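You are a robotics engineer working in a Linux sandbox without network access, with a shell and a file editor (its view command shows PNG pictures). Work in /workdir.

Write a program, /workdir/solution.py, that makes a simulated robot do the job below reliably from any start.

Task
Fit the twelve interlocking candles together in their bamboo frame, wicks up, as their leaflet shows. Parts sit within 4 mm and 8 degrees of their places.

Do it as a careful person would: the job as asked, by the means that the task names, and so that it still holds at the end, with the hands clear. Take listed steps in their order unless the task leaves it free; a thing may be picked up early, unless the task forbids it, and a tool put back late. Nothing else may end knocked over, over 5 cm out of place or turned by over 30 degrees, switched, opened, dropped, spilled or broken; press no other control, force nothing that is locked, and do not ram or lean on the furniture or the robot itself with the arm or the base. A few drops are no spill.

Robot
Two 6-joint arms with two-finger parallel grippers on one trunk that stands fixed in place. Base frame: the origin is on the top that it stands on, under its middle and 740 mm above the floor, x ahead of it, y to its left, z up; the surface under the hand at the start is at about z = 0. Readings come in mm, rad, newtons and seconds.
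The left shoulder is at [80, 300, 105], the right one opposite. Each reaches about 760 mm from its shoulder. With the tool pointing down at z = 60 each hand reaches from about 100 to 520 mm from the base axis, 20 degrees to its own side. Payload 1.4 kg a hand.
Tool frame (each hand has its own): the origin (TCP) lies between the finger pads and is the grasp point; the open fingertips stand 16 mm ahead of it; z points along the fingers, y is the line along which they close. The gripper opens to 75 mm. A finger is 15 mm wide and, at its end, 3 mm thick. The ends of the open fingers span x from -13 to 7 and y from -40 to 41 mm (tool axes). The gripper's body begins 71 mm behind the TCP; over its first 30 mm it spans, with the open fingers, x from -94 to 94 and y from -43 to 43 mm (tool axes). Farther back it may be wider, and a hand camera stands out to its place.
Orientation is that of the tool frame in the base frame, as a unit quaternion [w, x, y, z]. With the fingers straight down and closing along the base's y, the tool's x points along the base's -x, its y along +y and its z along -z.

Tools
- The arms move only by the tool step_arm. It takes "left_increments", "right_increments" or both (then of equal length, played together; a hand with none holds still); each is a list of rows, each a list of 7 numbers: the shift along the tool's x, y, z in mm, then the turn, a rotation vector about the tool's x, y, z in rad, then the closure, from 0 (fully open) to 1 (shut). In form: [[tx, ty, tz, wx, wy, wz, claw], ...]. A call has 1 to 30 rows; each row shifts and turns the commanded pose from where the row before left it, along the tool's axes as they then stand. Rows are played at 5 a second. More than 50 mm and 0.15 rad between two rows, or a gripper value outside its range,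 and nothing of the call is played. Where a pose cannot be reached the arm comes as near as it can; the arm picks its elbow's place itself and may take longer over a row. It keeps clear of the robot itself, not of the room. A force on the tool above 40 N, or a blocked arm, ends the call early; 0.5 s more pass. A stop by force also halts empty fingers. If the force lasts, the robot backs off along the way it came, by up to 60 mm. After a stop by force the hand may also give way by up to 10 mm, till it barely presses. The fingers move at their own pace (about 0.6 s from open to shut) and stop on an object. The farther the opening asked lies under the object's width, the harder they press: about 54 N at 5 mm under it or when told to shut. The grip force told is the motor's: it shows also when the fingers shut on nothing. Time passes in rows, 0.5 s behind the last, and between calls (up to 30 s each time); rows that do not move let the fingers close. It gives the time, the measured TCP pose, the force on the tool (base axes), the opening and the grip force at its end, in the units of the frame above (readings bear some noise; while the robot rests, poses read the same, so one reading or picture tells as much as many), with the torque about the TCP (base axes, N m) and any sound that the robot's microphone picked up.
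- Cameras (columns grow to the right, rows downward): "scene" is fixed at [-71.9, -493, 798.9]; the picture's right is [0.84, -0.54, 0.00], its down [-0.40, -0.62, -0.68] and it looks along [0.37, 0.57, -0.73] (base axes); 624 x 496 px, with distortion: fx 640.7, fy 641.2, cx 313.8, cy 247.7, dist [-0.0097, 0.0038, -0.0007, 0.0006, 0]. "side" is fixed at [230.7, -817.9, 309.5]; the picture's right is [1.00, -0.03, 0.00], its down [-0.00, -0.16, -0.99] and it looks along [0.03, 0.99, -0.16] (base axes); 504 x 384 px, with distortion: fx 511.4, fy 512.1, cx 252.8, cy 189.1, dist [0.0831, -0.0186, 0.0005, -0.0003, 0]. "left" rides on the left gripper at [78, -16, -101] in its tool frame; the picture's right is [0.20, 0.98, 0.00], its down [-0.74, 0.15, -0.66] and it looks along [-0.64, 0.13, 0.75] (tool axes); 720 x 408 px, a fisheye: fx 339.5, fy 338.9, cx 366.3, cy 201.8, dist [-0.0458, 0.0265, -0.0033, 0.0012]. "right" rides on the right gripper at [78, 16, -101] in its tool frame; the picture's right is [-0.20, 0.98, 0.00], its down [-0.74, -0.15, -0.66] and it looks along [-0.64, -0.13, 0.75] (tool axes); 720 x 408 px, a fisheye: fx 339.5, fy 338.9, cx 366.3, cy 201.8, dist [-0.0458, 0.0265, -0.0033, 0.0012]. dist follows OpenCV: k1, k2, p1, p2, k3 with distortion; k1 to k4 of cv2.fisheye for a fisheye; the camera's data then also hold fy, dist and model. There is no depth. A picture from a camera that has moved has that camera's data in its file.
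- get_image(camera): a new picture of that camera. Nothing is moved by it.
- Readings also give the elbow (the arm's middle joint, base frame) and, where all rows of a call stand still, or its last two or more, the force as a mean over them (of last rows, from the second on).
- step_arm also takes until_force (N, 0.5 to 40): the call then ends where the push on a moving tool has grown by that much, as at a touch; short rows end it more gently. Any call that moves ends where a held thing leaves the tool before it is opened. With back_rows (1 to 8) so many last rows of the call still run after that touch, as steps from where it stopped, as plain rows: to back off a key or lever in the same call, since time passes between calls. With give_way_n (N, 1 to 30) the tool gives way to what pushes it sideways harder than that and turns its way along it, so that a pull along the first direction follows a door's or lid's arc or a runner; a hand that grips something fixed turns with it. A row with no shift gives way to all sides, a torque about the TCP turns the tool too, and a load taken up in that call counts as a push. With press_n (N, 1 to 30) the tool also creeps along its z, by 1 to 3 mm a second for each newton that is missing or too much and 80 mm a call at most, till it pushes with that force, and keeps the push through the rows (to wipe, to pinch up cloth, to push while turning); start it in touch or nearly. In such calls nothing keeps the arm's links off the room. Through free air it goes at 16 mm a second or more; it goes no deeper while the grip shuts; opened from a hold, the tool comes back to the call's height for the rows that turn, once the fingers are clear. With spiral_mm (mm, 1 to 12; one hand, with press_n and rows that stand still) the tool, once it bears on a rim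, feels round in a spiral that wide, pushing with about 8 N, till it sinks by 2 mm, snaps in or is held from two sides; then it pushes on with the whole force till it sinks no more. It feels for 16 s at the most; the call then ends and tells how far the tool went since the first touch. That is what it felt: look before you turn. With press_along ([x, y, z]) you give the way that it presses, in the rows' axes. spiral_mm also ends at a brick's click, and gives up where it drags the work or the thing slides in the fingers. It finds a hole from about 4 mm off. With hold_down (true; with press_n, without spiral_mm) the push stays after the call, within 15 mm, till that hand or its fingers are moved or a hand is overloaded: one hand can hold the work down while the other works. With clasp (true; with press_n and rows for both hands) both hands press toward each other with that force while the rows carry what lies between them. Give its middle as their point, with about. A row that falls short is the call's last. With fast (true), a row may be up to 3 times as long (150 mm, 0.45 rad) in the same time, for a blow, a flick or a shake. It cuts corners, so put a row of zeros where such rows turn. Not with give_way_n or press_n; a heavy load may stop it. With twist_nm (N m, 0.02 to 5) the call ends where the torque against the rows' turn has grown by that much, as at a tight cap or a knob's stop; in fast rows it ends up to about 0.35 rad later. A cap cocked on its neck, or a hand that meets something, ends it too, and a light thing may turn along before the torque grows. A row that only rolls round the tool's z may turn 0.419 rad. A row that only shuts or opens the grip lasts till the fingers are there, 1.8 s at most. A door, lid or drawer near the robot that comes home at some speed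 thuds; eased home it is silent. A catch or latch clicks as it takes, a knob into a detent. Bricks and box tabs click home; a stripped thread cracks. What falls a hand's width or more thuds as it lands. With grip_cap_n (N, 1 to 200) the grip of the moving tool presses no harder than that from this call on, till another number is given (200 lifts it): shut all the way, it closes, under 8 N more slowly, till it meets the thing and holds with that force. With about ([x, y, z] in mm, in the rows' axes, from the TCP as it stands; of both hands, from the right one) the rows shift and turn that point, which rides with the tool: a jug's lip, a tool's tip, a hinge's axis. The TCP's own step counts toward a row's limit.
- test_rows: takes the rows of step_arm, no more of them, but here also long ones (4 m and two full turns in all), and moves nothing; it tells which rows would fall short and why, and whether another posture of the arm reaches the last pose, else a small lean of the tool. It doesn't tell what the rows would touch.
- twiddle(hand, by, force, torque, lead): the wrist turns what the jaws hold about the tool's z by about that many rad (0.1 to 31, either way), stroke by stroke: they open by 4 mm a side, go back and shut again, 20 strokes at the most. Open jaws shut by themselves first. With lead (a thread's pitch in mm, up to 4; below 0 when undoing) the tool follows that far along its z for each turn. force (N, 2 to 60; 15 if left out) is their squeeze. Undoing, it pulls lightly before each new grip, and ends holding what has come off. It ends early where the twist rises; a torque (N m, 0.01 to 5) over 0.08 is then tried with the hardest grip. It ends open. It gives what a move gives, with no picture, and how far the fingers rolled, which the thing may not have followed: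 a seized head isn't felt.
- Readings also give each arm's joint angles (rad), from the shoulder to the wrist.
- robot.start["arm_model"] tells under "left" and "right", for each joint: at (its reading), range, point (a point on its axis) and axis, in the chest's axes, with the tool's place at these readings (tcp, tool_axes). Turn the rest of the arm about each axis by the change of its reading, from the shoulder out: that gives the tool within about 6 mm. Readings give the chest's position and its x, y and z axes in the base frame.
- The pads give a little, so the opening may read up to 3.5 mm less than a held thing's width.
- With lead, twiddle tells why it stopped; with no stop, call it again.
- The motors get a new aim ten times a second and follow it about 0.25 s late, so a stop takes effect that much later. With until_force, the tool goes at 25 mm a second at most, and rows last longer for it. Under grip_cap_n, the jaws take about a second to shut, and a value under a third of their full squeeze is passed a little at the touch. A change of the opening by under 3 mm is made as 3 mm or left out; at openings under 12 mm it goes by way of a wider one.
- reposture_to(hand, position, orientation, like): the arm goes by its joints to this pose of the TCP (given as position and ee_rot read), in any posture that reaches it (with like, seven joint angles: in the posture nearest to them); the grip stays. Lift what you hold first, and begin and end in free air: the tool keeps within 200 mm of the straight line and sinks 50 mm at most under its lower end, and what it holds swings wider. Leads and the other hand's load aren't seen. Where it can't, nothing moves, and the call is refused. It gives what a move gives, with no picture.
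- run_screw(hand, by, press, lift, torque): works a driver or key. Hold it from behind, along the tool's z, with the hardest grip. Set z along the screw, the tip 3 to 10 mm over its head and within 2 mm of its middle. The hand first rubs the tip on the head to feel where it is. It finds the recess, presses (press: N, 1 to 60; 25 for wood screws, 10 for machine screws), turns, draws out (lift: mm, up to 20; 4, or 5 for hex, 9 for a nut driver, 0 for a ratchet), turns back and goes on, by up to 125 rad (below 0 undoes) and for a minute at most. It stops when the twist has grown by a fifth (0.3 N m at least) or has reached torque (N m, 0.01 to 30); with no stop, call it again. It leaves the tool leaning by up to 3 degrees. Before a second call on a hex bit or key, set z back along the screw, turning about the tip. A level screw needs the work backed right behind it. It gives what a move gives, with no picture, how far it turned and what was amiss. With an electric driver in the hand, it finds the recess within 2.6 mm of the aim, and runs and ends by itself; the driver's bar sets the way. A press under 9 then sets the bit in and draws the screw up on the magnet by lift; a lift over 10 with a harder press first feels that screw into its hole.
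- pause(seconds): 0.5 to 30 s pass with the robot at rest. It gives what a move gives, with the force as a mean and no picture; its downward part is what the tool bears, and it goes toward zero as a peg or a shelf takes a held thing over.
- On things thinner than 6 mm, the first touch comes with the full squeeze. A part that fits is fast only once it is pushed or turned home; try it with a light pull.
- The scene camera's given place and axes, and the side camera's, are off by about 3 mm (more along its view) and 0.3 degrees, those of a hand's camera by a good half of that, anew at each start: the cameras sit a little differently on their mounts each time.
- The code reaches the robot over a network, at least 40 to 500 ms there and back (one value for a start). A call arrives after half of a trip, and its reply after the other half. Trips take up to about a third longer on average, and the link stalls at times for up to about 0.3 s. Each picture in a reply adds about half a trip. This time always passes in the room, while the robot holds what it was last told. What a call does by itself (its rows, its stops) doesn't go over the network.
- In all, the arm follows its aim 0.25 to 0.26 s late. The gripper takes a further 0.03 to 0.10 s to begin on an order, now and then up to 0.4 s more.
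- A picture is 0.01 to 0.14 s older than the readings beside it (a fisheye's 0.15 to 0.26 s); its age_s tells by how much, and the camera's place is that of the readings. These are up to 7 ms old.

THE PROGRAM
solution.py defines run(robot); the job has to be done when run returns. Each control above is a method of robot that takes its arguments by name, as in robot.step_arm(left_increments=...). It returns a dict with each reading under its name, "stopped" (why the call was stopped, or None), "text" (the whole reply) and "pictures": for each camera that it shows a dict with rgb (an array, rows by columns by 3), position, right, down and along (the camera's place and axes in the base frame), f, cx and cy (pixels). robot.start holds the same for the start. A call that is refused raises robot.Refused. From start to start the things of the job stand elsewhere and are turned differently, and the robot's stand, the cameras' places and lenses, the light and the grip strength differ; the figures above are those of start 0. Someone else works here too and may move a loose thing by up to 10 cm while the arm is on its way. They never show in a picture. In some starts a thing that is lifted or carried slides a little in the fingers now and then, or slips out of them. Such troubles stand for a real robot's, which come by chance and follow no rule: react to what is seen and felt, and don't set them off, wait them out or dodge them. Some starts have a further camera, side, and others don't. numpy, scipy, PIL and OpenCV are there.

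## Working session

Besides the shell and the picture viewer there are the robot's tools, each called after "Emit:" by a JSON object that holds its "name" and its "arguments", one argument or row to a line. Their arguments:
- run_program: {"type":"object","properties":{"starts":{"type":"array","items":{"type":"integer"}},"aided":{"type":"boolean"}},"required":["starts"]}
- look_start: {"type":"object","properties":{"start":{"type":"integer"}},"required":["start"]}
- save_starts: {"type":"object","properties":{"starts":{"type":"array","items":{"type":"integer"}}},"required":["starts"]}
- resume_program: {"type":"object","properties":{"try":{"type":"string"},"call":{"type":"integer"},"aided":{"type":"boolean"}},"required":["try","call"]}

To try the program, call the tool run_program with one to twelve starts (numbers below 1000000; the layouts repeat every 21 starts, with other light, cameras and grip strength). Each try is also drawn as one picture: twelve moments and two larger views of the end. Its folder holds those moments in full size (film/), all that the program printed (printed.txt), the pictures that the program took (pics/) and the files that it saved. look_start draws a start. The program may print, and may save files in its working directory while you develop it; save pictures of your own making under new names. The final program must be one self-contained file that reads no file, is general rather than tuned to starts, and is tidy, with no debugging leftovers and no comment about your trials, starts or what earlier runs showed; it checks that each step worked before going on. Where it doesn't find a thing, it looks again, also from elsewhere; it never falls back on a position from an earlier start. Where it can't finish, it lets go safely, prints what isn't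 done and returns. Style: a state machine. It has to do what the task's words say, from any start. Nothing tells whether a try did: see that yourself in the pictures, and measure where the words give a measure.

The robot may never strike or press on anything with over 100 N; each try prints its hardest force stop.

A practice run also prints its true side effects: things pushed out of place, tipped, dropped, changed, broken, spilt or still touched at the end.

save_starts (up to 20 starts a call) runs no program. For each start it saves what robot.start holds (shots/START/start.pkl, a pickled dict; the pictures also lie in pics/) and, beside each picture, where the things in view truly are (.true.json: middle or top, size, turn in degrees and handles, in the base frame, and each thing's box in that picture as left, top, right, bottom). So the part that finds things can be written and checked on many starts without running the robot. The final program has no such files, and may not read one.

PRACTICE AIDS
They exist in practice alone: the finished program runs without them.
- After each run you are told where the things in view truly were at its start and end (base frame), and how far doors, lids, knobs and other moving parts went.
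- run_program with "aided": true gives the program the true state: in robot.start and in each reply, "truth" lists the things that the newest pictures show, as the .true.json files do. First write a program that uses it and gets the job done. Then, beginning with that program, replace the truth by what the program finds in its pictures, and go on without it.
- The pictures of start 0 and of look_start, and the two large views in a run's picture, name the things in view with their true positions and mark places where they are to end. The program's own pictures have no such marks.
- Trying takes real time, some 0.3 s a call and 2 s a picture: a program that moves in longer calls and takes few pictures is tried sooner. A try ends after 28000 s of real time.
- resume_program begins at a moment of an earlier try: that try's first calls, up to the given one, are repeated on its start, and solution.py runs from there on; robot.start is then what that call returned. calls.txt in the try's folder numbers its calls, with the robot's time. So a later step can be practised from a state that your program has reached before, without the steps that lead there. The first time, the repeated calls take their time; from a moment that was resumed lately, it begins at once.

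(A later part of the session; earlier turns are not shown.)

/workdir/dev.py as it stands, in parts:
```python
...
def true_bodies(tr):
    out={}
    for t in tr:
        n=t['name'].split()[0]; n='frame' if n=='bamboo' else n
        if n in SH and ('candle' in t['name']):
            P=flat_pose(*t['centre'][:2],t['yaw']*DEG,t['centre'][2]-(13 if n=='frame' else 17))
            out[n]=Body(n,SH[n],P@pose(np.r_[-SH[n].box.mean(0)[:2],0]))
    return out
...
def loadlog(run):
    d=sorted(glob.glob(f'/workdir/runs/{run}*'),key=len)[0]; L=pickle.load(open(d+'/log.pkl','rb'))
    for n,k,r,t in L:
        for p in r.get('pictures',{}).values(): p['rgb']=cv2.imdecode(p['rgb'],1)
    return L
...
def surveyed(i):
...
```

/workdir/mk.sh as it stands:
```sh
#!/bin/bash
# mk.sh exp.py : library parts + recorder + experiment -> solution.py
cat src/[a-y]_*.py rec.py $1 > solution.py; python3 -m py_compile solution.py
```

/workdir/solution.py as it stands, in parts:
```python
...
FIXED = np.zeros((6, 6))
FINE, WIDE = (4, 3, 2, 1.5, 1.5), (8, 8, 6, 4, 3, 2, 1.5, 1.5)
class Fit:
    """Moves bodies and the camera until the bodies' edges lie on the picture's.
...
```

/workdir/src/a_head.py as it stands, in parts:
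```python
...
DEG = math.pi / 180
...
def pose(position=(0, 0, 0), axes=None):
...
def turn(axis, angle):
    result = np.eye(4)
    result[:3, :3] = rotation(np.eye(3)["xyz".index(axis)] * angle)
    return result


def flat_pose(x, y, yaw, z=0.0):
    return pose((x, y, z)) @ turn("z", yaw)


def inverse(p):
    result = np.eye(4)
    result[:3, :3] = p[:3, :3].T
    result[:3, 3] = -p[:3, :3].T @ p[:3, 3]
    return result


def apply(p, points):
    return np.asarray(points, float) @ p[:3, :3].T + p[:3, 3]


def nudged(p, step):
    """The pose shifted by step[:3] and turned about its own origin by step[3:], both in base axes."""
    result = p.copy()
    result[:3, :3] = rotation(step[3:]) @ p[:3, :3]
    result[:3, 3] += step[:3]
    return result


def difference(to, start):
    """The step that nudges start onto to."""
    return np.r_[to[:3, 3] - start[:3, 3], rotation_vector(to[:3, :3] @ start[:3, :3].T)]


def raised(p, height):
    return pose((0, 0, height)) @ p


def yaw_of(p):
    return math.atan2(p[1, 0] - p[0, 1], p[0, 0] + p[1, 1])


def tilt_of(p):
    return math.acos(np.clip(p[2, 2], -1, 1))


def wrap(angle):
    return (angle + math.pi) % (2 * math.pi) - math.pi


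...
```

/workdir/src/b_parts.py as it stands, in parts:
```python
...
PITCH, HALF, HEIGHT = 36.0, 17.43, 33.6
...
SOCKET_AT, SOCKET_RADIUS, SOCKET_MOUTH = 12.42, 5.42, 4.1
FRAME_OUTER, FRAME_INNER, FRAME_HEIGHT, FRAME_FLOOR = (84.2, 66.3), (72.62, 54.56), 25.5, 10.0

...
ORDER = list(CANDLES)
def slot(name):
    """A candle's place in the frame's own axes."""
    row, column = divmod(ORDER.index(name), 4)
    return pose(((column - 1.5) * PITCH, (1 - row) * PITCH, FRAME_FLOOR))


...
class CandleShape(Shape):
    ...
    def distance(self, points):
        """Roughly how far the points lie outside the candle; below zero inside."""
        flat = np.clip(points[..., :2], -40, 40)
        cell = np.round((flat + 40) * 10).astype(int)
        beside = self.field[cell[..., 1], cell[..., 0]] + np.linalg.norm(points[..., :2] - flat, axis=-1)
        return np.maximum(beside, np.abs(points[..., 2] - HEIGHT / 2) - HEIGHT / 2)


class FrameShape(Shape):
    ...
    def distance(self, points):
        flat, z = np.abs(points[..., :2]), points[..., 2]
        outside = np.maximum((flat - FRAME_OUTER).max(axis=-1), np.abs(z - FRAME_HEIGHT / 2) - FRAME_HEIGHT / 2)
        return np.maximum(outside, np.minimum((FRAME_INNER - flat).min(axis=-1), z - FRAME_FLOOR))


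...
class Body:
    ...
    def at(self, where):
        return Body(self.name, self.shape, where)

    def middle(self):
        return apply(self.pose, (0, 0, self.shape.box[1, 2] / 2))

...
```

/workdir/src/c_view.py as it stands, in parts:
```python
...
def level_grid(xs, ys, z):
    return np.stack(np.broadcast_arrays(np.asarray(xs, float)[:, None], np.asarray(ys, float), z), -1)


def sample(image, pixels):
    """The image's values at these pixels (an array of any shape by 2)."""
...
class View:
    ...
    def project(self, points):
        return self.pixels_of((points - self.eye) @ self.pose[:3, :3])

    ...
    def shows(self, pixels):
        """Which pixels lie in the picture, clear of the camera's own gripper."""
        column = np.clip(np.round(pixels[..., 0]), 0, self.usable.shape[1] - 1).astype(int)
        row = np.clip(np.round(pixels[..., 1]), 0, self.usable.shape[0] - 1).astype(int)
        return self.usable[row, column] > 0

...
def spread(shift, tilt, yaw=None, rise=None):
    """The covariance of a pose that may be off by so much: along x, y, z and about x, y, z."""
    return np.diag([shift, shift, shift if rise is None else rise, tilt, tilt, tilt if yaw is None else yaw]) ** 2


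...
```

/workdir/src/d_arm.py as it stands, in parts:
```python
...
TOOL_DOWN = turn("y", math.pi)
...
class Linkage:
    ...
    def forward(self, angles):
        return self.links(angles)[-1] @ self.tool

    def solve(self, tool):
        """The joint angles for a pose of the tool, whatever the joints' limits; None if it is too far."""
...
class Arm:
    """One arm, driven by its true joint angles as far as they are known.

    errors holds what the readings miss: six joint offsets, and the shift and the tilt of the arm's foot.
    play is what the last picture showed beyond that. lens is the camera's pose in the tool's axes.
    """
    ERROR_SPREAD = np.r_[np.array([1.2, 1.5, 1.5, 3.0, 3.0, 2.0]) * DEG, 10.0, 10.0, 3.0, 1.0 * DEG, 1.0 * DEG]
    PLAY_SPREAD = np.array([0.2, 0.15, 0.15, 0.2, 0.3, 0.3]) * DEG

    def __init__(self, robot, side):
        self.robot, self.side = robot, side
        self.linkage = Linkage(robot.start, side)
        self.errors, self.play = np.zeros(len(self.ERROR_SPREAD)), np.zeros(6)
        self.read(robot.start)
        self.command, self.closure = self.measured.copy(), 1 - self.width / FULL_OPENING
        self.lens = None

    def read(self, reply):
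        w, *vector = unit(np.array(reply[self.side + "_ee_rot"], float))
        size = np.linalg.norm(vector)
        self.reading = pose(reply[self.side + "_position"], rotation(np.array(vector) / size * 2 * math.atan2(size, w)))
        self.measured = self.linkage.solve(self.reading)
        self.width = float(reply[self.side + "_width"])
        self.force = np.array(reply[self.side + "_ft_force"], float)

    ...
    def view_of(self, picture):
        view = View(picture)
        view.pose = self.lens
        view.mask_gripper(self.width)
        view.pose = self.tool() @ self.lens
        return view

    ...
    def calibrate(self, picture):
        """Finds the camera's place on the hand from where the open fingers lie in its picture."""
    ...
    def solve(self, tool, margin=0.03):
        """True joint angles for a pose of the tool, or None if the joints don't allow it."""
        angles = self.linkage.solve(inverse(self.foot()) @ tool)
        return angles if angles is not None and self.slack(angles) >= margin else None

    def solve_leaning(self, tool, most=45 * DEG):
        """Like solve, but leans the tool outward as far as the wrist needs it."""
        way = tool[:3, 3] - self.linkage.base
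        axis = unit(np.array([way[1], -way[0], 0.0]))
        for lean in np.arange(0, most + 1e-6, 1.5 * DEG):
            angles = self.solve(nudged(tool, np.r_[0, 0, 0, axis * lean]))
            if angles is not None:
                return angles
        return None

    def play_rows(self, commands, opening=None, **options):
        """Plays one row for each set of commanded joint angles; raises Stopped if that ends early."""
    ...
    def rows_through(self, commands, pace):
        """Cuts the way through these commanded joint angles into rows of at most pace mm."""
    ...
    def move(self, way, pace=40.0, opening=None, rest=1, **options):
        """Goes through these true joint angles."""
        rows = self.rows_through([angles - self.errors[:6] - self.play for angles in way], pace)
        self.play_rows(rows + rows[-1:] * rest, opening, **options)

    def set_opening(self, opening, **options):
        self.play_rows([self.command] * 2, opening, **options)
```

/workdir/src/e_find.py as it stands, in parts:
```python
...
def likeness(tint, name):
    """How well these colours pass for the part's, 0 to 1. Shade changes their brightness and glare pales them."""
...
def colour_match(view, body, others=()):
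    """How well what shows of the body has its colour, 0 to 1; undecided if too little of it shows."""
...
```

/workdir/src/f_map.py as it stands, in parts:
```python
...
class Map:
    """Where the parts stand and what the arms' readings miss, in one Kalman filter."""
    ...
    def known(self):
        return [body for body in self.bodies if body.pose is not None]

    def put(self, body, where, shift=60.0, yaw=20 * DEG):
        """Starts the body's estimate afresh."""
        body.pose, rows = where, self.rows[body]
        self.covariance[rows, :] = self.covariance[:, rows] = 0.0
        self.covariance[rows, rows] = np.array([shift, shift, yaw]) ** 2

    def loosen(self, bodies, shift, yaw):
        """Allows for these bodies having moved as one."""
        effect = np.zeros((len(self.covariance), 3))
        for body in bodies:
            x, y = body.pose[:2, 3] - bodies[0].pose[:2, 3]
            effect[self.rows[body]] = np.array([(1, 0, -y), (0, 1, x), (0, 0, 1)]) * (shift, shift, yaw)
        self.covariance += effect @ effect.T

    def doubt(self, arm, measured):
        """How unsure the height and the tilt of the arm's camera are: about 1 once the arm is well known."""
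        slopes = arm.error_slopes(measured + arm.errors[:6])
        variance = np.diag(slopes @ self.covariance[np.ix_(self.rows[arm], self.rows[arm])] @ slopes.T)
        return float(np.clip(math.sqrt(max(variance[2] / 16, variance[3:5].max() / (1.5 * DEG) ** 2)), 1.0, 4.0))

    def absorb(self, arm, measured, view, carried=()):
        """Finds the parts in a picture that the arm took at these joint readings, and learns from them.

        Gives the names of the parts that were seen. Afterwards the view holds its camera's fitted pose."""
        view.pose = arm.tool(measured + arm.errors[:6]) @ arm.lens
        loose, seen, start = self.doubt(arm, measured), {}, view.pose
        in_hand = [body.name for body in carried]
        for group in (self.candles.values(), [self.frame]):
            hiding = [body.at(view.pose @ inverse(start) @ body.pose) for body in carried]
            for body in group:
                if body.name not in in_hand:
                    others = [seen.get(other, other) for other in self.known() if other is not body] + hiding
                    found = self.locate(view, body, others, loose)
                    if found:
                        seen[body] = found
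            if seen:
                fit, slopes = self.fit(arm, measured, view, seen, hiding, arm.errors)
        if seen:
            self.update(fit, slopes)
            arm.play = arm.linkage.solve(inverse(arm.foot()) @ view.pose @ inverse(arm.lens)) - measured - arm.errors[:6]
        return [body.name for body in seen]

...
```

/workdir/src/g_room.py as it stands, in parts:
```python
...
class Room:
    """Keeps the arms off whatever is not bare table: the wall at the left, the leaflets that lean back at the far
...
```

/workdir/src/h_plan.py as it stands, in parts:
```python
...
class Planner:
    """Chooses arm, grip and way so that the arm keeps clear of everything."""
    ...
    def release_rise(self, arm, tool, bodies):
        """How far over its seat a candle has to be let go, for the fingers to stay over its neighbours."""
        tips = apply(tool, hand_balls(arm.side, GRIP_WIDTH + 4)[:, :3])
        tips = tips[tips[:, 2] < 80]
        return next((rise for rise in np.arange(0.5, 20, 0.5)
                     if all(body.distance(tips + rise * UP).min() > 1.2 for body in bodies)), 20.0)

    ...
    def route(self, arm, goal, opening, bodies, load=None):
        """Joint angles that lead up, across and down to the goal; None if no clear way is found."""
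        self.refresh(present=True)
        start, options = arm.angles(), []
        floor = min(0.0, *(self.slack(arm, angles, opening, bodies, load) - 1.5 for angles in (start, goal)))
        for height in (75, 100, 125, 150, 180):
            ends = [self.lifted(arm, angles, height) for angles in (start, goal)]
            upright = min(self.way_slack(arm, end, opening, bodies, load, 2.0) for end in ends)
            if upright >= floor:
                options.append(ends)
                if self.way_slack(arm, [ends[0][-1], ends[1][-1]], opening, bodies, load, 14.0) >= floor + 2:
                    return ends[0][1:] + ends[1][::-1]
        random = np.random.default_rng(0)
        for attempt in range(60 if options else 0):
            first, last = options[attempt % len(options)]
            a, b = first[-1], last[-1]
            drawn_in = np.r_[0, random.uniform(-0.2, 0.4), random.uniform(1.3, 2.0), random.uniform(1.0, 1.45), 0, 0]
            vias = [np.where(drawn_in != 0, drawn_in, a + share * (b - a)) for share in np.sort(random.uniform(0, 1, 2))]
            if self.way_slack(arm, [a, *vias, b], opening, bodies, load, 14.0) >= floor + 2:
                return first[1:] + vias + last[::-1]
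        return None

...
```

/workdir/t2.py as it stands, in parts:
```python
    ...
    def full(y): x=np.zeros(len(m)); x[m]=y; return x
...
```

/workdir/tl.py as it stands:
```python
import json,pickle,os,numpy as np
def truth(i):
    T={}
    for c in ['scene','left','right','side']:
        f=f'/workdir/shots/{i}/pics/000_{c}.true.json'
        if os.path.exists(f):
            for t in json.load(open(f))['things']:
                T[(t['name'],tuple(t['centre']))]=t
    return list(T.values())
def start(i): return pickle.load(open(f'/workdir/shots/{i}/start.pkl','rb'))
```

View /workdir/v/grain.png

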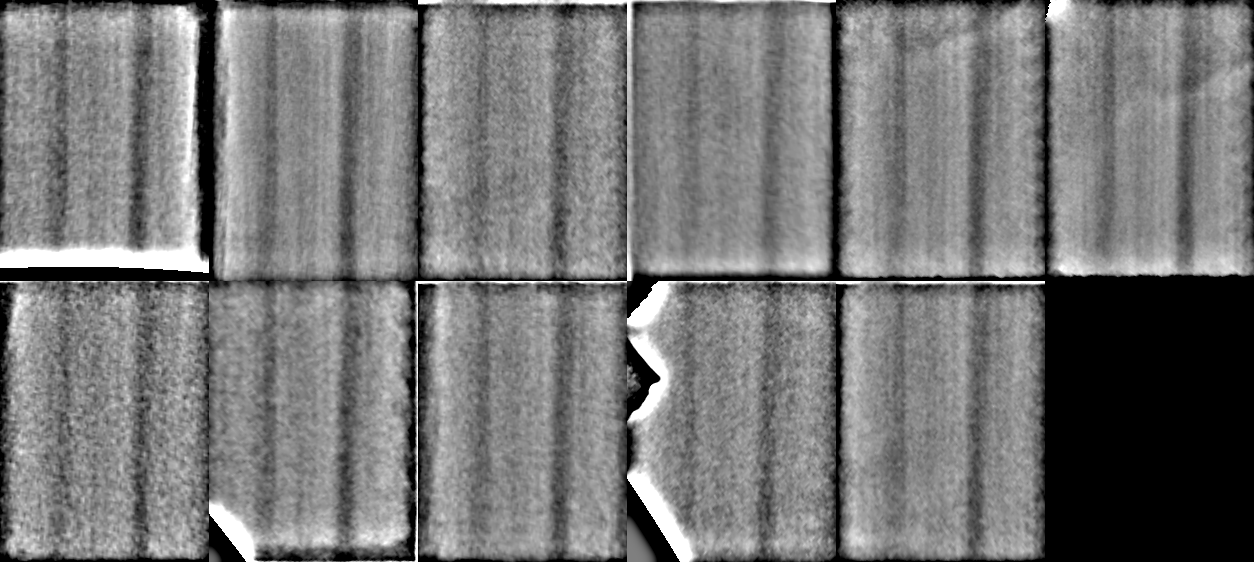

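```bash
cd /workdir && python3 - <<'E'
import re
p='src/d_arm.py'; s=open(p).read()
s=s.replace('''    PLAY_SPREAD = np.array([0.2, 0.15, 0.15, 0.2, 0.3, 0.3]) * DEG
''','''    PLAY_SPREAD = np.array([0.2, 0.15, 0.15, 0.2, 0.3, 0.3]) * DEG
    RUN_UP = np.array([0.014, 0.014, 0.024, -0.024, 0.024, 0.03])
''')
s=s.replace('''        self.lens = None
''','''        self.lens, self.lag = None, 0.2 * self.RUN_UP
''',1)
s=s.replace('''    def set_opening(self''','''    def settle(self, way, opening=None, trust=1.0):
        """Goes through these true joint angles and comes to rest exactly at the last.

        Friction makes the joints trail. They trail by the same each time if they arrive from the same side,
        here the one from which they go on when the tool then sinks."""
        commands = [angles - self.errors[:6] - self.play for angles in way]
        aim = commands.pop() + self.lag
        rows = self.rows_through(commands + [aim - self.RUN_UP], 40.0)
        self.play_rows(rows + [aim - share * self.RUN_UP for share in (1, 0.6, 0.3, 0, 0)], opening)
        self.lag = np.clip(self.lag + trust * (self.command - self.measured - self.lag), -0.025, 0.025)

    def rise(self, height, pace, opening=None, **options):
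        """Goes straight up, or down, by so much from where the tool is commanded to be."""
        foot, offset = self.foot(), self.errors[:6] + self.play - self.lag
        tool = foot @ self.linkage.forward(self.command + offset)
        way = [self.solve_leaning(raised(tool, part), margin=0.01) for part in np.linspace(0, height, 2 + int(abs(height) / pace))[1:]]
        rows = self.rows_through([angles - offset for angles in way if angles is not None] or [self.command], 40.0)
        self.play_rows(rows + rows[-1:], opening, **options)

    def set_opening(self''')
s=s.replace("def solve_leaning(self, tool, most=45 * DEG):","def solve_leaning(self, tool, margin=0.03):").replace("np.arange(0, most + 1e-6, 1.5 * DEG)","np.arange(0, 46, 1.5) * DEG").replace("angles = self.solve(nudged(tool, np.r_[0, 0, 0, axis * lean]))","angles = self.solve(nudged(tool, np.r_[0, 0, 0, axis * lean]), margin)")
open(p,'w').write(s)
p='src/f_map.py'; s=open(p).read()
s=s.replace('''        Gives the names of the parts that were seen. Afterwards the view holds its camera's fitted pose."""''','''        What it carries is given in the tool's axes. Gives the names of the parts that were seen.
        Afterwards the view holds its camera's fitted pose."""''')
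s=s.replace("loose, seen, start = self.doubt(arm, measured), {}, view.pose","loose, seen = self.doubt(arm, measured), {}")
s=s.replace("body.at(view.pose @ inverse(start) @ body.pose)","body.at(view.pose @ inverse(arm.lens) @ body.pose)")
open(p,'w').write(s)
p='src/e_find.py'; s=open(p).read()
s+='''

def grain_side(view, frame):
    """Above zero if the dark streak in the frame's floor lies on the side of its +y, below zero if on the other."""
    floor = apply(frame.pose, level_grid(np.arange(-55, 56), (-26, -17, -9, 9, 17, 26), FRAME_FLOOR))
    pixels = view.project(floor)
    tint = sample(view.tint, pixels)
    rows = (view.shows(pixels) & (likeness(tint, "frame") > 0.1)).all(axis=1)
    return float((tint[rows, :, 0] @ (-1, 2, -1, 1, -2, 1)).sum() / np.linalg.norm(frame.middle() - view.eye))


def find_held(view, body, others=()):
    """A candle between the fingers, near where it is expected, or None."""
    for covariance, reaches in ((spread(1.5, 1.5 * DEG), MIDDLING), (spread(4.0, 6 * DEG), WIDE)):
        found = body.at(body.pose)
        fit = Fit(view, [found], block_diag(covariance, FIXED), others=others, reaches=reaches)
        if fit.support[body.name] > 0.62 and colour_match(view, found) > 0.1:
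            return found
    return None
'''
open(p,'w').write(s)
E
cat > src/i_job.py <<'E'


# ---------------------------------------------------------------- the job

# Joint readings from which the hand cameras see the whole table.
SURVEY = {
    "left": [(0.85, 0.55, 1.1, 1.45, 2.2, -1.6), (0.75, -0.15, 2.15, 1.45, 2.3, -1.8), (0.3, 0.05, 1.75, 1.45, 2.2, -1.65),
             (0.25, 0.05, 1.8, 1.45, 2.05, -1.0), (-0.1, 0.15, 1.7, 1.45, 0.85, 1.25), (0.85, 0.3, 1.5, 1.45, 0.8, 0.75)],
    "right": [(0.25, 0.05, 1.6, 1.45, 1.1, 1.2), (0.2, -0.15, 1.9, 1.45, 0.95, 1.7), (-0.15, 0.1, 1.4, 1.45, 1.15, 1.75)],
}


def misfit(first, second):
    """How far apart two poses of a candle put the corners of its foot, seen from above."""
    corners = [(x, y, 0.0) for x in (-HALF, HALF) for y in (-HALF, HALF)]
    return np.linalg.norm((apply(first, corners) - apply(second, corners))[:, :2], axis=1).max()


class GiveUp(Exception):
    """The job can't be finished."""


class Job:
    """The state machine: each state is a method that returns the next state."""

    def __init__(self, robot):
        self.robot = robot
        self.arms = [Arm(robot, side) for side in PARKED]
        self.world = Map(self.arms)
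        self.planner = self.arm = self.candle = self.plan = self.hold = None
        self.tries = collections.Counter()

    def run(self):
        state = self.survey
        while state:
            state = state()

    # ------------------------------------------------------------ helpers

    def picture(self, arm):
        reply = self.robot.get_image(camera=arm.side)
        return arm.view_of(reply["pictures"][arm.side])

    def look(self):
        """Takes a picture with the working hand and learns from it. Gives the view and the names of what was seen."""
        arm, view = self.arm, self.picture(self.arm)
        if self.hold is not None:
            tool = view.pose @ inverse(arm.lens)
            found = find_held(view, self.candle.at(tool @ self.hold))
            self.hold = inverse(tool) @ found.pose if found else None
        carried = [] if self.hold is None else [self.candle.at(self.hold)]
        return view, self.world.absorb(arm, arm.measured, view, carried)

    def way_to(self, arm, angles, opening):
        load = None if self.hold is None else apply(self.hold, self.candle.shape.points[::8])
        way = self.planner.route(arm, angles, opening, self.world.known(), load) if angles is not None else None
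        if way is None:
            raise GiveUp("no clear way")
        return way

    def park(self, arm):
        arm.move(self.way_to(arm, PARKED[arm.side], arm.width))

    def close_in(self, tool, tolerance):
        """Brings the tool to a pose close by, till the readings put it there."""
        for attempt in range(4):
            self.arm.settle([self.arm.solve(tool, 0.0)], trust=0.7)
            offset = TOOL_DOWN @ pose((0, 0, -HEIGHT))
            if misfit(self.arm.tool() @ offset, tool @ offset) < tolerance:
                break

    # ------------------------------------------------------------ states

    def survey(self):
        """Looks over the whole table, and maps the parts and what else is in the way."""
        for arm in self.arms:
            arm.calibrate(self.robot.start["pictures"][arm.side])
        self.arms[1].move([PARKED["right"]], opening=0)
        shots = []
        for arm in self.arms:
            for angles in SURVEY[arm.side]:
                arm.settle([np.array(angles)], opening=0)
                shots.append((arm, arm.measured, self.picture(arm)))
            arm.move([PARKED[arm.side]])
        for _ in range(2):
            self.world.covariance *= 2
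            for shot in shots:
                self.world.absorb(*shot)
        views, frame = [view for _, _, view in shots], self.world.frame
        if sum(grain_side(view, frame) for view in views) < 0:
            frame.pose = frame.pose @ turn("z", math.pi)
        self.planner = Planner(self.world, Room(views, self.world.known(), self.arms))
        return self.choose

    def choose(self):
        """Picks the leaflet's next candle, and the hand and the grip for it."""
        name = next((name for name in ORDER if name not in self.world.placed), None)
        if name is None:
            return self.finish
        self.candle = self.world.candles[name]
        self.tries[name] += 1
        if self.tries[name] > 5:
            raise GiveUp(name)
        self.plan = self.planner.choose(self.candle, self.arm)
        if self.plan is None:
            raise GiveUp("no grip for " + name)
        if self.arm not in (None, self.plan.arm):
            self.park(self.arm)
        self.arm = self.plan.arm
        return self.approach

    def approach(self):
        """Brings the open hand over the candle, and makes sure that the candle is there."""
        arm, candle = self.arm, self.candle
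        over = lambda: raised(candle.pose @ self.plan.grip, PICK_RISE)
        arm.settle(self.way_to(arm, arm.solve(over()), APPROACH_OPENING), APPROACH_OPENING)
        for attempt in range(3):
            _, seen = self.look()
            if candle.name not in seen:
                raise GiveUp("not seen")
            off = misfit(arm.tool(), over())
            if off > 10:
                return self.choose
            if off > 0.8:
                self.close_in(over(), 0.6)
            if off < 4:
                return self.grip
        return self.choose

    def grip(self):
        """Goes down, pinches the candle and lifts it."""
        arm, candle = self.arm, self.candle
        tool = candle.pose @ self.plan.grip
        arm.rise(tool[2, 3] - arm.tool()[2, 3], 7.0)
        if arm.tool()[2, 3] - tool[2, 3] > 4:
            arm.rise(PICK_RISE, 10.0)
            return self.approach
        arm.set_opening(0)
        if abs(arm.width - GRIP_WIDTH + 1) > 3:
            arm.set_opening(APPROACH_OPENING)
            arm.rise(PICK_RISE, 10.0)
            return self.approach
        self.hold = inverse(arm.tool()) @ candle.pose
        self.hold[1, 3] = 0.0
        candle.pose = None
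        arm.rise(15, 8.0)
        return self.carry

    def target(self):
        """Where the candle in hand is to stand."""
        return self.world.seat(self.candle) if self.plan.into_frame else self.plan.goal

    def carry(self):
        arm, height = self.arm, SLOT_RISE if self.plan.into_frame else PICK_RISE
        arm.settle(self.way_to(arm, arm.solve(raised(self.target() @ inverse(self.hold), height)), GRIP_WIDTH))
        return self.align if self.plan.into_frame else self.set_down

    def align(self):
        """Holds the candle exactly over its place, by what the hand's camera shows of both."""
        arm = self.arm
        for attempt in range(6):
            _, seen = self.look()
            if self.hold is None:
                raise GiveUp("lost")
            goal = raised(self.target(), SLOT_RISE)
            now = arm.tool() @ self.hold
            if misfit(now, goal) < 0.5 and tilt_of(now) < 1.2 * DEG:
                break
            self.close_in(goal @ inverse(self.hold), 0.35)
        return self.insert

    def insert(self):
        """Lowers the candle between its neighbours as far as the fingers can follow."""
        arm, seat = self.arm, self.target()
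        height = lambda: (arm.tool() @ self.hold)[2, 3] - FRAME_FLOOR
        last = self.planner.release_rise(arm, seat @ inverse(self.hold), self.world.known())
        for level in (HEIGHT - 8, last):
            arm.rise(level - height(), 4.0)
            if height() - level > 4:
                arm.rise(SLOT_RISE - level, 6.0)
                self.tries["insert", self.candle.name] += 1
                if self.tries["insert", self.candle.name] > 4:
                    raise GiveUp("blocked")
                self.close_in(raised(seat, SLOT_RISE) @ inverse(self.hold), 0.35)
                return self.align
        arm.set_opening(GRIP_WIDTH + 6)
        arm.rise(SLOT_RISE - last + 6, 8.0)
        self.hold = None
        self.world.put(self.candle, seat, 1.5, 2 * DEG)
        self.world.placed.append(self.candle.name)
        self.world.allow_for_jostling()
        return self.check

    def check(self):
        """Makes sure that the candle has gone all the way down."""
        arm = self.arm
        arm.settle([arm.angles()], APPROACH_OPENING)
        view, seen = self.look()
        if self.candle.name not in seen:
            raise GiveUp("not seated")
        return self.choose

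    def set_down(self):
        """Stands the candle on a free spot, to take it again in a better way."""
        arm = self.arm
        self.look()
        if self.hold is None:
            raise GiveUp("lost")
        self.close_in(raised(self.plan.goal, PICK_RISE) @ inverse(self.hold), 2.0)
        arm.rise(-(arm.tool() @ self.hold)[2, 3] - 0.5, 6.0)
        where = arm.tool() @ self.hold
        arm.set_opening(APPROACH_OPENING)
        arm.rise(PICK_RISE, 10.0)
        self.hold = None
        self.world.put(self.candle, flat_pose(*where[:2, 3], yaw_of(where)), 3.0, 3 * DEG)
        return self.choose

    def finish(self):
        self.park(self.arm)
        return None
E
cat >> src/f_map.py <<'E'

    def allow_for_jostling(self):
        """Allows for the frame, and each candle in it, having been shifted a little."""
        inside = [self.candles[name] for name in self.placed]
        self.loosen([self.frame] + inside, 1.0, 0.5 * DEG)
        for candle in inside:
            self.loosen([candle], 0.5, 0.7 * DEG)

    def seat(self, candle):
        """The pose, close to the candle's own place, that leaves it the most room among what stands in the frame."""
        place = self.frame.pose @ slot(candle.name)
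        near = [self.frame] + [self.candles[name] for name in self.placed
                               if np.linalg.norm(self.candles[name].pose[:3, 3] - place[:3, 3]) < 1.6 * PITCH]
        shifts = level_grid(*[np.arange(-1.8, 1.9, 0.15)] * 2, 0.0).reshape(-1, 3)
        options = []
        for yaw in np.arange(-2, 2.1, 0.5) * DEG:
            rim = apply(place @ turn("z", yaw), np.c_[candle.shape.outline, np.full(len(candle.shape.outline), 8.0)])
            room = np.min([body.distance(rim + shifts[:, None]).min(axis=1) for body in near], axis=0)
            merit = np.minimum(room, 1.1) - 0.2 * (shifts ** 2).sum(axis=1) - 0.2 * (HALF * yaw) ** 2
            options.append((merit.max(), pose(shifts[merit.argmax()]) @ place @ turn("z", yaw)))
        return max(options, key=lambda option: option[0])[1]
E
cat > dbg.py <<'E'
import time as _time, traceback as _tb, copy as _copy
np.set_printoptions(precision=2,suppress=True,linewidth=200)
def _snap(J):
    W=J.world
    return dict(poses=[b.pose for b in W.bodies],told=[b.told_from for b in W.bodies],placed=list(W.placed),cov=W.covariance.copy(),
      arms=[{k:_copy.copy(v) for k,v in vars(A).items() if k not in('robot','linkage')} for A in J.arms],hold=J.hold,candle=J.candle and J.candle.name,arm=J.arm and J.arm.side)
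def _instrument(J,robot):
    t0=_time.process_time(); w0=_time.time()
    def P(*a): print('[%d|%d|%.0f]'%(len(robot.log)-1,robot.pics,_time.process_time()-t0),*a,flush=True)
    def state(n):
        f=getattr(J,n)
        def g(*a,**k):
            robot.tag=n
            r=f(*a,**k); s=''
            if n=='choose' and J.plan and r and r.__name__=='approach': s='%s %s q%d t%d %s at %s'%(J.candle.name,J.plan.arm.side,J.plan.key[0],round(J.plan.key[1]/DEG),'IN' if J.plan.into_frame else 'detour',J.candle.pose[:2,3].round())
            if J.arm and n in('grip','insert','set_down'): s='width %.1f'%J.arm.width
            P(n,'->',r and r.__name__,s); return r
        g.__name__=n; setattr(J,n,g)
    for n in Job.STATES if hasattr(Job,'STATES') else 'survey choose approach grip carry align insert check set_down finish'.split(): state(n)
    look=J.look
    def lk(*a,**k):
        robot.snaps[len(robot.log)]=_snap(J); h=J.hold; t=J.arm.tool()
        r=look(*a,**k); s=''
        if h is not None and J.hold is not None:
            d=difference(J.hold,h); s='hold change %s %s'%(d[:3],d[3:]/DEG)
            if J.plan.into_frame and J.world.frame.pose is not None:
                tg=J.target(); d=difference(J.arm.tool()@J.hold,tg); e=difference(tg,J.world.frame.pose@slot(J.candle.name)); s+=' off %s %s seat %s'%(d[:3],d[3:]/DEG,np.r_[e[:2],e[5]/DEG])
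        d=difference(J.arm.tool(),t)
        P('   look',' '.join(n[:3] for n in r[1]),'shift',d[:3].round(1),s); return r
    J.look=lk
    for A in J.arms:
        def wrap_(A=A,rise=A.rise,settle=A.settle):
            def rs(h,*a,**k):
                t=A.tool(); rise(h,*a,**k); P('     rise %.1f'%h,difference(A.tool(),t)[:3],'F',A.force)
            def st(way,*a,**k):
                settle(way,*a,**k)
                if J.planner: P('     settle',len(way),difference(A.tool(),A.tool(way[-1]))[:3])
            A.rise,A.settle=rs,st
        wrap_()
def run(robot):
    robot=Recorder(robot); J=Job(robot); _instrument(J,robot); w0=_time.time()
    try: J.run()
    except Exception: _tb.print_exc()
    finally:
        robot.save(); print('real',_time.time()-w0)
E
cat > rec.py <<'E'

import pickle as _pickle
class Recorder:
    def __init__(s,robot):
        s._r=robot; s.start=robot.start; s.Refused=robot.Refused; s.log=[('start',{},s.pack(robot.start),'')]; s.tag=''; s.snaps={}; s.pics=0
    def pack(s,r):
        r=dict(r)
        if 'pictures' in r: r['pictures']={c:{a:(cv2.imencode('.png',b)[1] if a=='rgb' else b) for a,b in p.items()} for c,p in r['pictures'].items()}
        return r
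    def __getattr__(s,n):
        def f(**k):
            r=getattr(s._r,n)(**k); s.log.append((n,k,s.pack(r),s.tag)); s.pics+=n=='get_image'; return r
        return f
    def save(s):
        _pickle.dump(s.log,open('log.pkl','wb')); _pickle.dump(s.snaps,open('snaps.pkl','wb'))
E
./mk.sh dbg.py; python3 - <<'E'
from dev import *
for i in range(11):
    M,V=surveyed(i); B=true_bodies(truth(i))
    if abs(wrap(yaw_of(M.frame.pose)-yaw_of(B['frame'].pose)))>1.5: M.frame.pose=M.frame.pose@turn('z',np.pi)
    print(i,np.array([100*grain_side(v,M.frame) for v in V]))
E
```

```text
0 [0.   0.   0.   0.   1.59 0.   7.54 8.91 0.24]
1 [6.19 8.69 0.   0.   5.62 0.   0.   0.   0.  ]
2 [7.86 4.25 0.   0.   3.58 0.   0.   0.   0.  ]
3 [ 0.    0.    0.   -0.94  0.44  4.31  0.    0.    3.83]
4 [8.54 5.22 0.   0.   0.   0.   0.   0.   0.  ]
5 [8.13 6.48 0.   0.   0.   0.   0.   0.   0.  ]
6 [2.37 1.43 0.   0.   4.31 0.   1.67 1.08 0.  ]
7 [0.   0.   0.   0.   0.   0.   8.79 7.78 0.  ]
8 [2.22 0.98 0.   0.   2.79 0.   1.77 0.33 0.  ]
9 [ 7.4   5.72  0.    0.    3.96 -1.23  0.    0.    0.  ]
10 [7.62 6.07 0.   0.   4.64 0.   0.   0.   0.  ]
```

Emit:
{"name": "run_program", "arguments": {
  "starts": [0],
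  "aided": true
}}

```text
start 0: the program crashed; ended at 188 s after 80 calls; force stops 0; side effects: pz grey is still touched; picture: runs/008_start0/film.png
truly, at the start (base frame, mm): bamboo candle frame middle [321.0, -19.0, 13.0], turned 92.0 degrees; yellow interlocking candle middle [455.0, 35.0, 17.0], turned 72.0 degrees; white interlocking candle middle [400.0, -164.0, 17.0], turned -145.0 degrees; grey interlocking candle middle [235.0, 124.0, 17.0], turned 155.0 degrees; purple interlocking candle middle [120.0, -115.0, 17.0], turned -160.0 degrees; teal interlocking candle middle [190.0, -85.0, 17.0], turned -178.0 degrees; pink interlocking candle middle [342.0, 191.0, 17.0], turned 176.0 degrees; green interlocking candle middle [452.0, 352.0, 17.0], turned -173.0 degrees; orange interlocking candle middle [486.0, -48.0, 17.0], turned 144.0 degrees; blue interlocking candle middle [183.0, 22.0, 17.0], turned 71.0 degrees; brown interlocking candle middle [485.0, 204.0, 17.0], turned -13.0 degrees; red interlocking candle middle [200.0, 231.0, 17.0], turned -45.0 degrees; black interlocking candle middle [230.0, 348.0, 17.0], turned 120.0 degrees; corner post middle [390.0, -290.0, 55.0], turned -90.0 degrees; corner post middle [440.0, -290.0, 55.0], turned -90.0 degrees; corner post middle [390.0, -240.0, 55.0], turned -90.0 degrees
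truly, at the end (base frame, mm): bamboo candle frame middle [321.0, -19.0, 13.0], turned 92.0 degrees; yellow interlocking candle middle [293.0, -69.0, 31.0], turned 92.0 degrees; white interlocking candle middle [287.0, -32.0, 31.0], turned 93.0 degrees; grey interlocking candle middle [291.0, -3.0, 65.0], turned 93.0 degrees; purple interlocking candle middle [120.0, -115.0, 17.0], turned -160.0 degrees; teal interlocking candle middle [190.0, -85.0, 17.0], turned -178.0 degrees; pink interlocking candle middle [342.0, 191.0, 17.0], turned 176.0 degrees; green interlocking candle middle [452.0, 352.0, 17.0], turned -173.0 degrees; orange interlocking candle middle [486.0, -48.0, 17.0], turned 144.0 degrees; blue interlocking candle middle [183.0, 22.0, 17.0], turned 71.0 degrees; brown interlocking candle middle [485.0, 204.0, 17.0], turned -13.0 degrees; red interlocking candle middle [200.0, 231.0, 17.0], turned -45.0 degrees; black interlocking candle middle [230.0, 348.0, 17.0], turned 120.0 degrees; smooth mould wall middle [226.0, -265.0, 48.0], turned -90.0 degrees; smooth mould wall middle [264.0, -265.0, 48.0], turned -90.0 degrees; fluted mould wall middle [302.0, -265.0, 48.0], turned -90.0 degrees
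8  0.29 13.  ] F [ 0.2  1.  -0.8]
[61|16|28] grip -> carry width 34.2
[62|16|28]      settle 5 [-0.62 -0.21 -0.79]
[62|16|28] carry -> align 
[63|17|29]    look yel tea pin ora blu fra shift [ 0.4 -1.  -0.3] hold change [-0.56  0.11  0.22] [ 0.01 -0.28 -0.05] off [-0.13 -0.83 37.44] [-0.15  0.14  0.13] seat [0.75 0.45 0.5 ]
[64|17|29]      settle 1 [ 0.33 -0.13 -0.2 ]
[65|17|29]      settle 1 [ 0.03 -0.01  0.39]
[66|18|30]    look yel tea pin ora blu fra shift [-0.2 -0.3 -0. ] hold change [-0.02  0.01  0.05] [-0.02  0.01 -0.01] off [ 0.07 -0.15 38.9 ] [ 0.23 -0.03  0.08] seat [0.6 0.6 0.5]
[66|18|30] align -> insert 
[67|18|30]      rise -13.3 [ -0.53  -0.37 -13.4 ] F [0.4 1.  0.5]
[68|18|30]      rise -25.0 [  0.42   0.56 -22.16] F [1.1 0.7 9.3]
[70|18|30]      rise 44.1 [-0.06  0.83 41.06] F [ 0.2 -0.1 -1.2]
[70|18|30] insert -> check width 41.2
[71|18|30]      settle 1 [0.46 0.42 0.83]
[72|19|31]    look yel whi pin ora blu fra shift [-0.3 -0.8 -0.3] 
[72|19|31] check -> choose 
[73|19|31] choose -> approach grey left q0 t0 IN at [233. 115.]
[74|19|31]      settle 2 [-0.29  0.38 -1.26]
[75|20|32]    look yel whi gre tea pin gre blu red fra shift [ 1.  -0.4  0.6] 
[75|20|32] approach -> grip 
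[76|20|32]      rise -27.3 [ -0.31   0.28 -27.68] F [0.  0.2 1.5]
[78|20|32]      rise 15.0 [ 1.05 -0.9  12.91] F [ 0.7  0.2 -1.8]
[78|20|32] grip -> carry width 34.2
[79|20|32]      settle 5 [-0.16  0.17 -0.92]
[79|20|32] carry -> align 
[80|21|33]    look yel pur tea ora blu fra shift [-0.2 -0.4 -0. ] 
Traceback (most recent call last):
  File "solution.py", line 1592, in run
    try: J.run()
         ~~~~~^^
  File "solution.py", line 1351, in run
    state = state()
  File "solution.py", line 1564, in g
    r=f(*a,**k); s=''
  File "solution.py", line 1479, in align
    raise GiveUp("lost")
<run_path>.GiveUp: lost
Traceback (most recent call last):
  File "solution.py", line 1595, in run
    robot.save(); print('real',_time.time()-w0)
    ~~~~~~~~~~^^
  File "solution.py", line 1550, in save
    _pickle.dump(s.log,open('log.pkl','wb')); _pickle.dump(s.snaps,open('snaps.pkl','wb'))
                                              ~~~~~~~~~~~~^^^^^^^^^^^^^^^^^^^^^^^^^^^^^^^^
AttributeError: Can't get local object '_instrument.<locals>.wrap_.<locals>.rs'
```

```bash
cd /workdir && cat runs/008_start0/printed.txt | head -80; ls runs/008_start0/pics | head -50
```

```text
[21|9|23] survey -> choose 
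[21|9|23] choose -> approach yellow left q1 t8 IN at [447.  32.]
[22|9|23]      settle 2 [ 0.87 -0.63 -0.03]
[23|10|24]    look yel whi ora bro shift [-3.4  1.  -0.7] 
[24|10|24]      settle 1 [-0.26  0.4   1.22]
[25|10|24]      settle 1 [-0.53 -0.37 -1.8 ]
[26|10|24]      settle 1 [ 0.24 -0.3   0.81]
[26|10|24] approach -> grip 
[27|10|24]      rise -28.8 [ -1.61   0.91 -31.57] F [ 3.  -2.4  0.5]
[29|10|24]      rise 15.0 [-0.34 -0.77 15.14] F [-2.8  2.4 -0.5]
[29|10|24] grip -> carry width 34.0
[30|10|24]      settle 3 [-0.42  0.47 -0.3 ]
[30|10|24] carry -> align 
[31|11|24]    look whi gre pin ora bro fra shift [ 1.3 -1.3  1. ] hold change [-1.72 -0.17 -1.93] [-0.08 -0.97 -0.04] off [ 2.61 -1.08 41.36] [ 0.1  -1.36  0.17] seat [0. 0. 0.]
[32|11|24]      settle 1 [-0.39  0.07 -0.32]
[33|11|24]      settle 1 [0.28 0.26 0.22]
[34|11|24]      settle 1 [-0.01 -0.25  1.06]
[35|11|24]      settle 1 [-0.17 -0.42 -0.84]
[36|12|24]    look whi gre pin ora bro fra shift [ 0.1 -0.2 -0.4] hold change [-0.02  0.09  0.05] [-0.16 -0.02  0.04] off [ 0.07 -0.45 37.28] [ 0.15 -0.14 -0.01] seat [0. 0. 0.]
[36|12|24] align -> insert 
[37|12|24]      rise -11.7 [  0.26   0.56 -12.9 ] F [ 1.9 -1.9 -0.2]
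[38|12|24]      rise -23.9 [ -0.36  -0.25 -20.37] F [ 1.7 -2.6  4.9]
[40|12|24]      rise 44.1 [ 0.83 -1.05 43.6 ] F [-0.1  2.1 -1.5]
[40|12|24] insert -> check width 41.0
[41|12|24]      settle 1 [0.06 0.36 2.71]
[42|13|25]    look yel whi gre pin ora bro fra shift [-1.6 -0.1 -0.2] 
[42|13|25] check -> choose 
[43|13|25] choose -> approach white right q0 t0 detour at [ 404. -162.]
[44|13|25]      settle 3 [ 0.36 -0.25 -1.07]
[45|14|26]    look yel whi pin bro fra shift [-0.1  1.7 -4.3] 
[46|14|26]      settle 1 [0.29 0.1  0.85]
[46|14|26] approach -> grip 
[47|14|26]      rise -28.9 [  0.56  -0.4  -28.45] F [ 0.8 -0.3  0.6]
[49|14|26]      rise 15.0 [ 0.14  0.13 11.08] F [ 0.2  0.3 -1.3]
[49|14|26] grip -> carry width 34.3
[50|14|26]      settle 4 [-0.   -0.13 -0.17]
[50|14|26] carry -> set_down 
[51|15|26]    look pur tea ora bro fra shift [-2.3 -2.2  2.9] hold change [-0.96  0.38  1.98] [-0.22 -0.44 -0.15]
[52|15|26]      settle 1 [ 0.15 -0.21  0.36]
[53|15|26]      rise -28.9 [ -0.23  -0.54 -28.08] F [0.5 0.4 5.5]
[55|15|26]      rise 28.0 [ 0.62  1.18 26.43] F [2.4 1.  0.1]
[55|15|26] set_down -> choose width 50.3
[55|15|27] choose -> approach white right q2 t8 IN at [ 450. -121.]
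[56|15|27]      settle 3 [ 0.12  0.19 -0.29]
[57|16|28]    look whi ora shift [ 0.6 -0.7 -0.4] 
[58|16|28]      settle 1 [0.27 0.06 0.44]
[58|16|28] approach -> grip 
[59|16|28]      rise -28.4 [ -0.57   0.14 -28.23] F [ 0.6 -0.3  0.5]
[61|16|28]      rise 15.0 [ 0.68  0.29 13.  ] F [ 0.2  1.  -0.8]
[61|16|28] grip -> carry width 34.2
[62|16|28]      settle 5 [-0.62 -0.21 -0.79]
[62|16|28] carry -> align 
[63|17|29]    look yel tea pin ora blu fra shift [ 0.4 -1.  -0.3] hold change [-0.56  0.11  0.22] [ 0.01 -0.28 -0.05] off [-0.13 -0.83 37.44] [-0.15  0.14  0.13] seat [0.75 0.45 0.5 ]
[64|17|29]      settle 1 [ 0.33 -0.13 -0.2 ]
[65|17|29]      settle 1 [ 0.03 -0.01  0.39]
[66|18|30]    look yel tea pin ora blu fra shift [-0.2 -0.3 -0. ] hold change [-0.02  0.01  0.05] [-0.02  0.01 -0.01] off [ 0.07 -0.15 38.9 ] [ 0.23 -0.03  0.08] seat [0.6 0.6 0.5]
[66|18|30] align -> insert 
[67|18|30]      rise -13.3 [ -0.53  -0.37 -13.4 ] F [0.4 1.  0.5]
[68|18|30]      rise -25.0 [  0.42   0.56 -22.16] F [1.1 0.7 9.3]
[70|18|30]      rise 44.1 [-0.06  0.83 41.06] F [ 0.2 -0.1 -1.2]
[70|18|30] insert -> check width 41.2
[71|18|30]      settle 1 [0.46 0.42 0.83]
[72|19|31]    look yel whi pin ora blu fra shift [-0.3 -0.8 -0.3] 
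[72|19|31] check -> choose 
[73|19|31] choose -> approach grey left q0 t0 IN at [233. 115.]
[74|19|31]      settle 2 [-0.29  0.38 -1.26]
[75|20|32]    look yel whi gre tea pin gre blu red fra shift [ 1.  -0.4  0.6] 
[75|20|32] approach -> grip 
[76|20|32]      rise -27.3 [ -0.31   0.28 -27.68] F [0.  0.2 1.5]
[78|20|32]      rise 15.0 [ 1.05 -0.9  12.91] F [ 0.7  0.2 -1.8]
[78|20|32] grip -> carry width 34.2
[79|20|32]      settle 5 [-0.16  0.17 -0.92]
[79|20|32] carry -> align 
[80|21|33]    look yel pur tea ora blu fra shift [-0.2 -0.4 -0. ] 
Traceback (most recent call last):
  File "solution.py", line 1592, in run
    try: J.run()
         ~~~~~^^
  File "solution.py", line 1351, in run
    state = state()
000_left.json
000_left.png
000_right.json
000_right.png
000_scene.json
000_scene.png
000_side.json
000_side.png
004_left.json
004_left.png
006_left.json
006_left.png
009_left.json
009_left.png
011_left.json
011_left.png
014_left.json
014_left.png
016_left.json
016_left.png
020_right.json
020_right.png
023_right.json
023_right.png
025_right.json
025_right.png
030_left.json
030_left.png
040_left.json
040_left.png
047_left.json
047_left.png
054_left.json
054_left.png
058_right.json
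058_right.png
066_right.json
066_right.png
073_right.json
073_right.png
081_right.json
081_right.png
084_right.json
084_right.png
091_right.json
091_right.png
095_left.json
095_left.png
101_left.json
101_left.png
```

View /workdir/runs/008_start0/film.png

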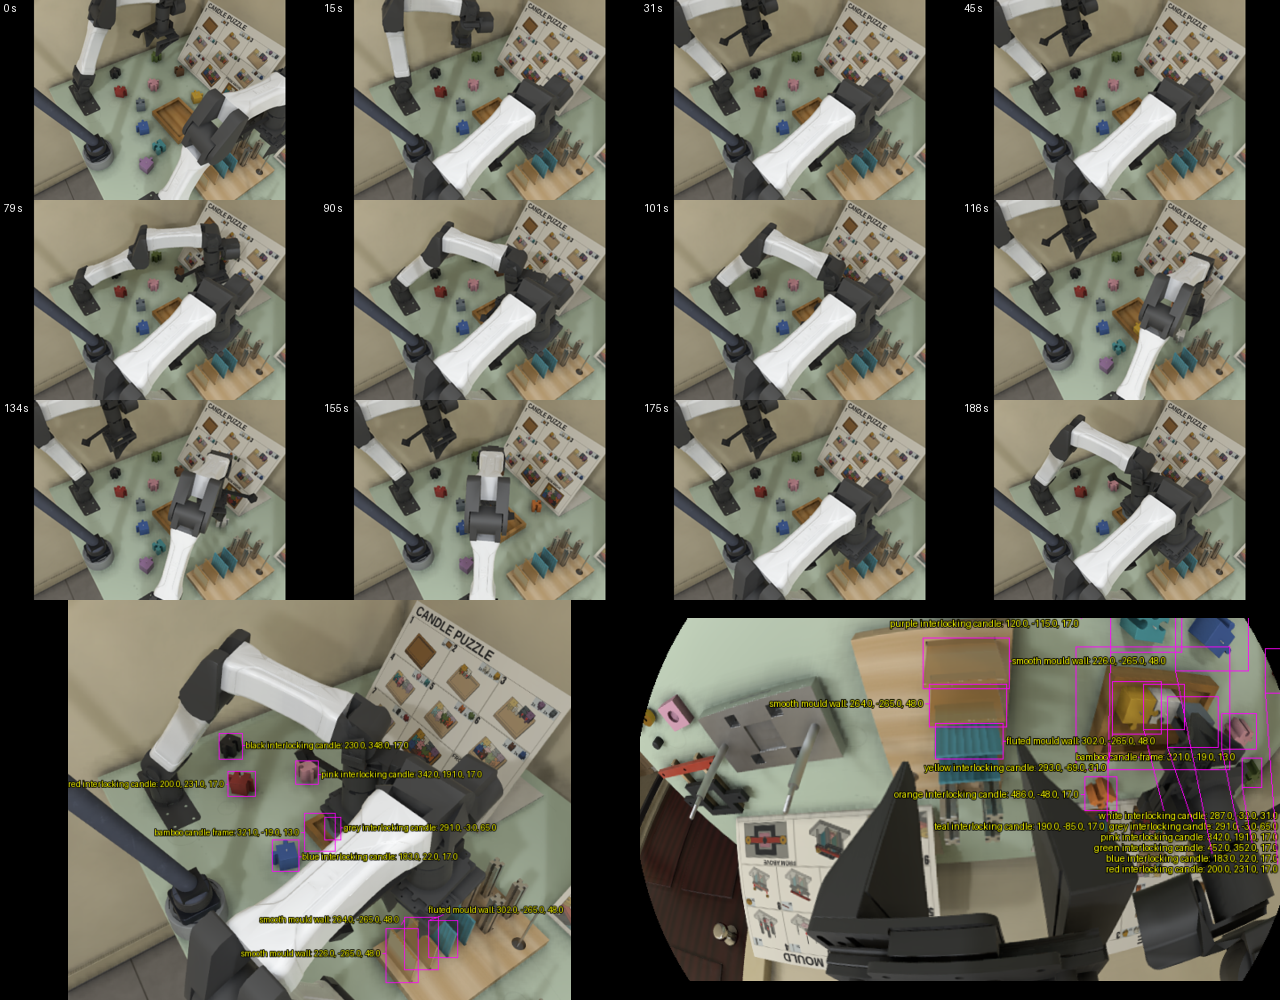

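```bash
cd /workdir && sed -i 's/(72.62, 54.56), 25.5, 10.0/(72.62, 54.56), 25.5, 14.0/' src/b_parts.py && sed -i "s/if k not in('robot','linkage')/if k not in('robot','linkage') and not callable(v)/" dbg.py && python3 - <<'E'
import cv2,numpy as np,glob
fs=sorted(glob.glob('/workdir/runs/008_start0/pics/*.png'))[-12:]
print([f[-13:] for f in fs])
ims=[cv2.imread(f)[20:340,160:580] for f in fs]
cv2.imwrite('/workdir/v/a.png',np.vstack([np.hstack(ims[i:i+4]) for i in (0,4,8)]))
E
```

```text
['/030_left.png', '/040_left.png', '/047_left.png', '/054_left.png', '058_right.png', '066_right.png', '073_right.png', '081_right.png', '084_right.png', '091_right.png', '/095_left.png', '/101_left.png']
```

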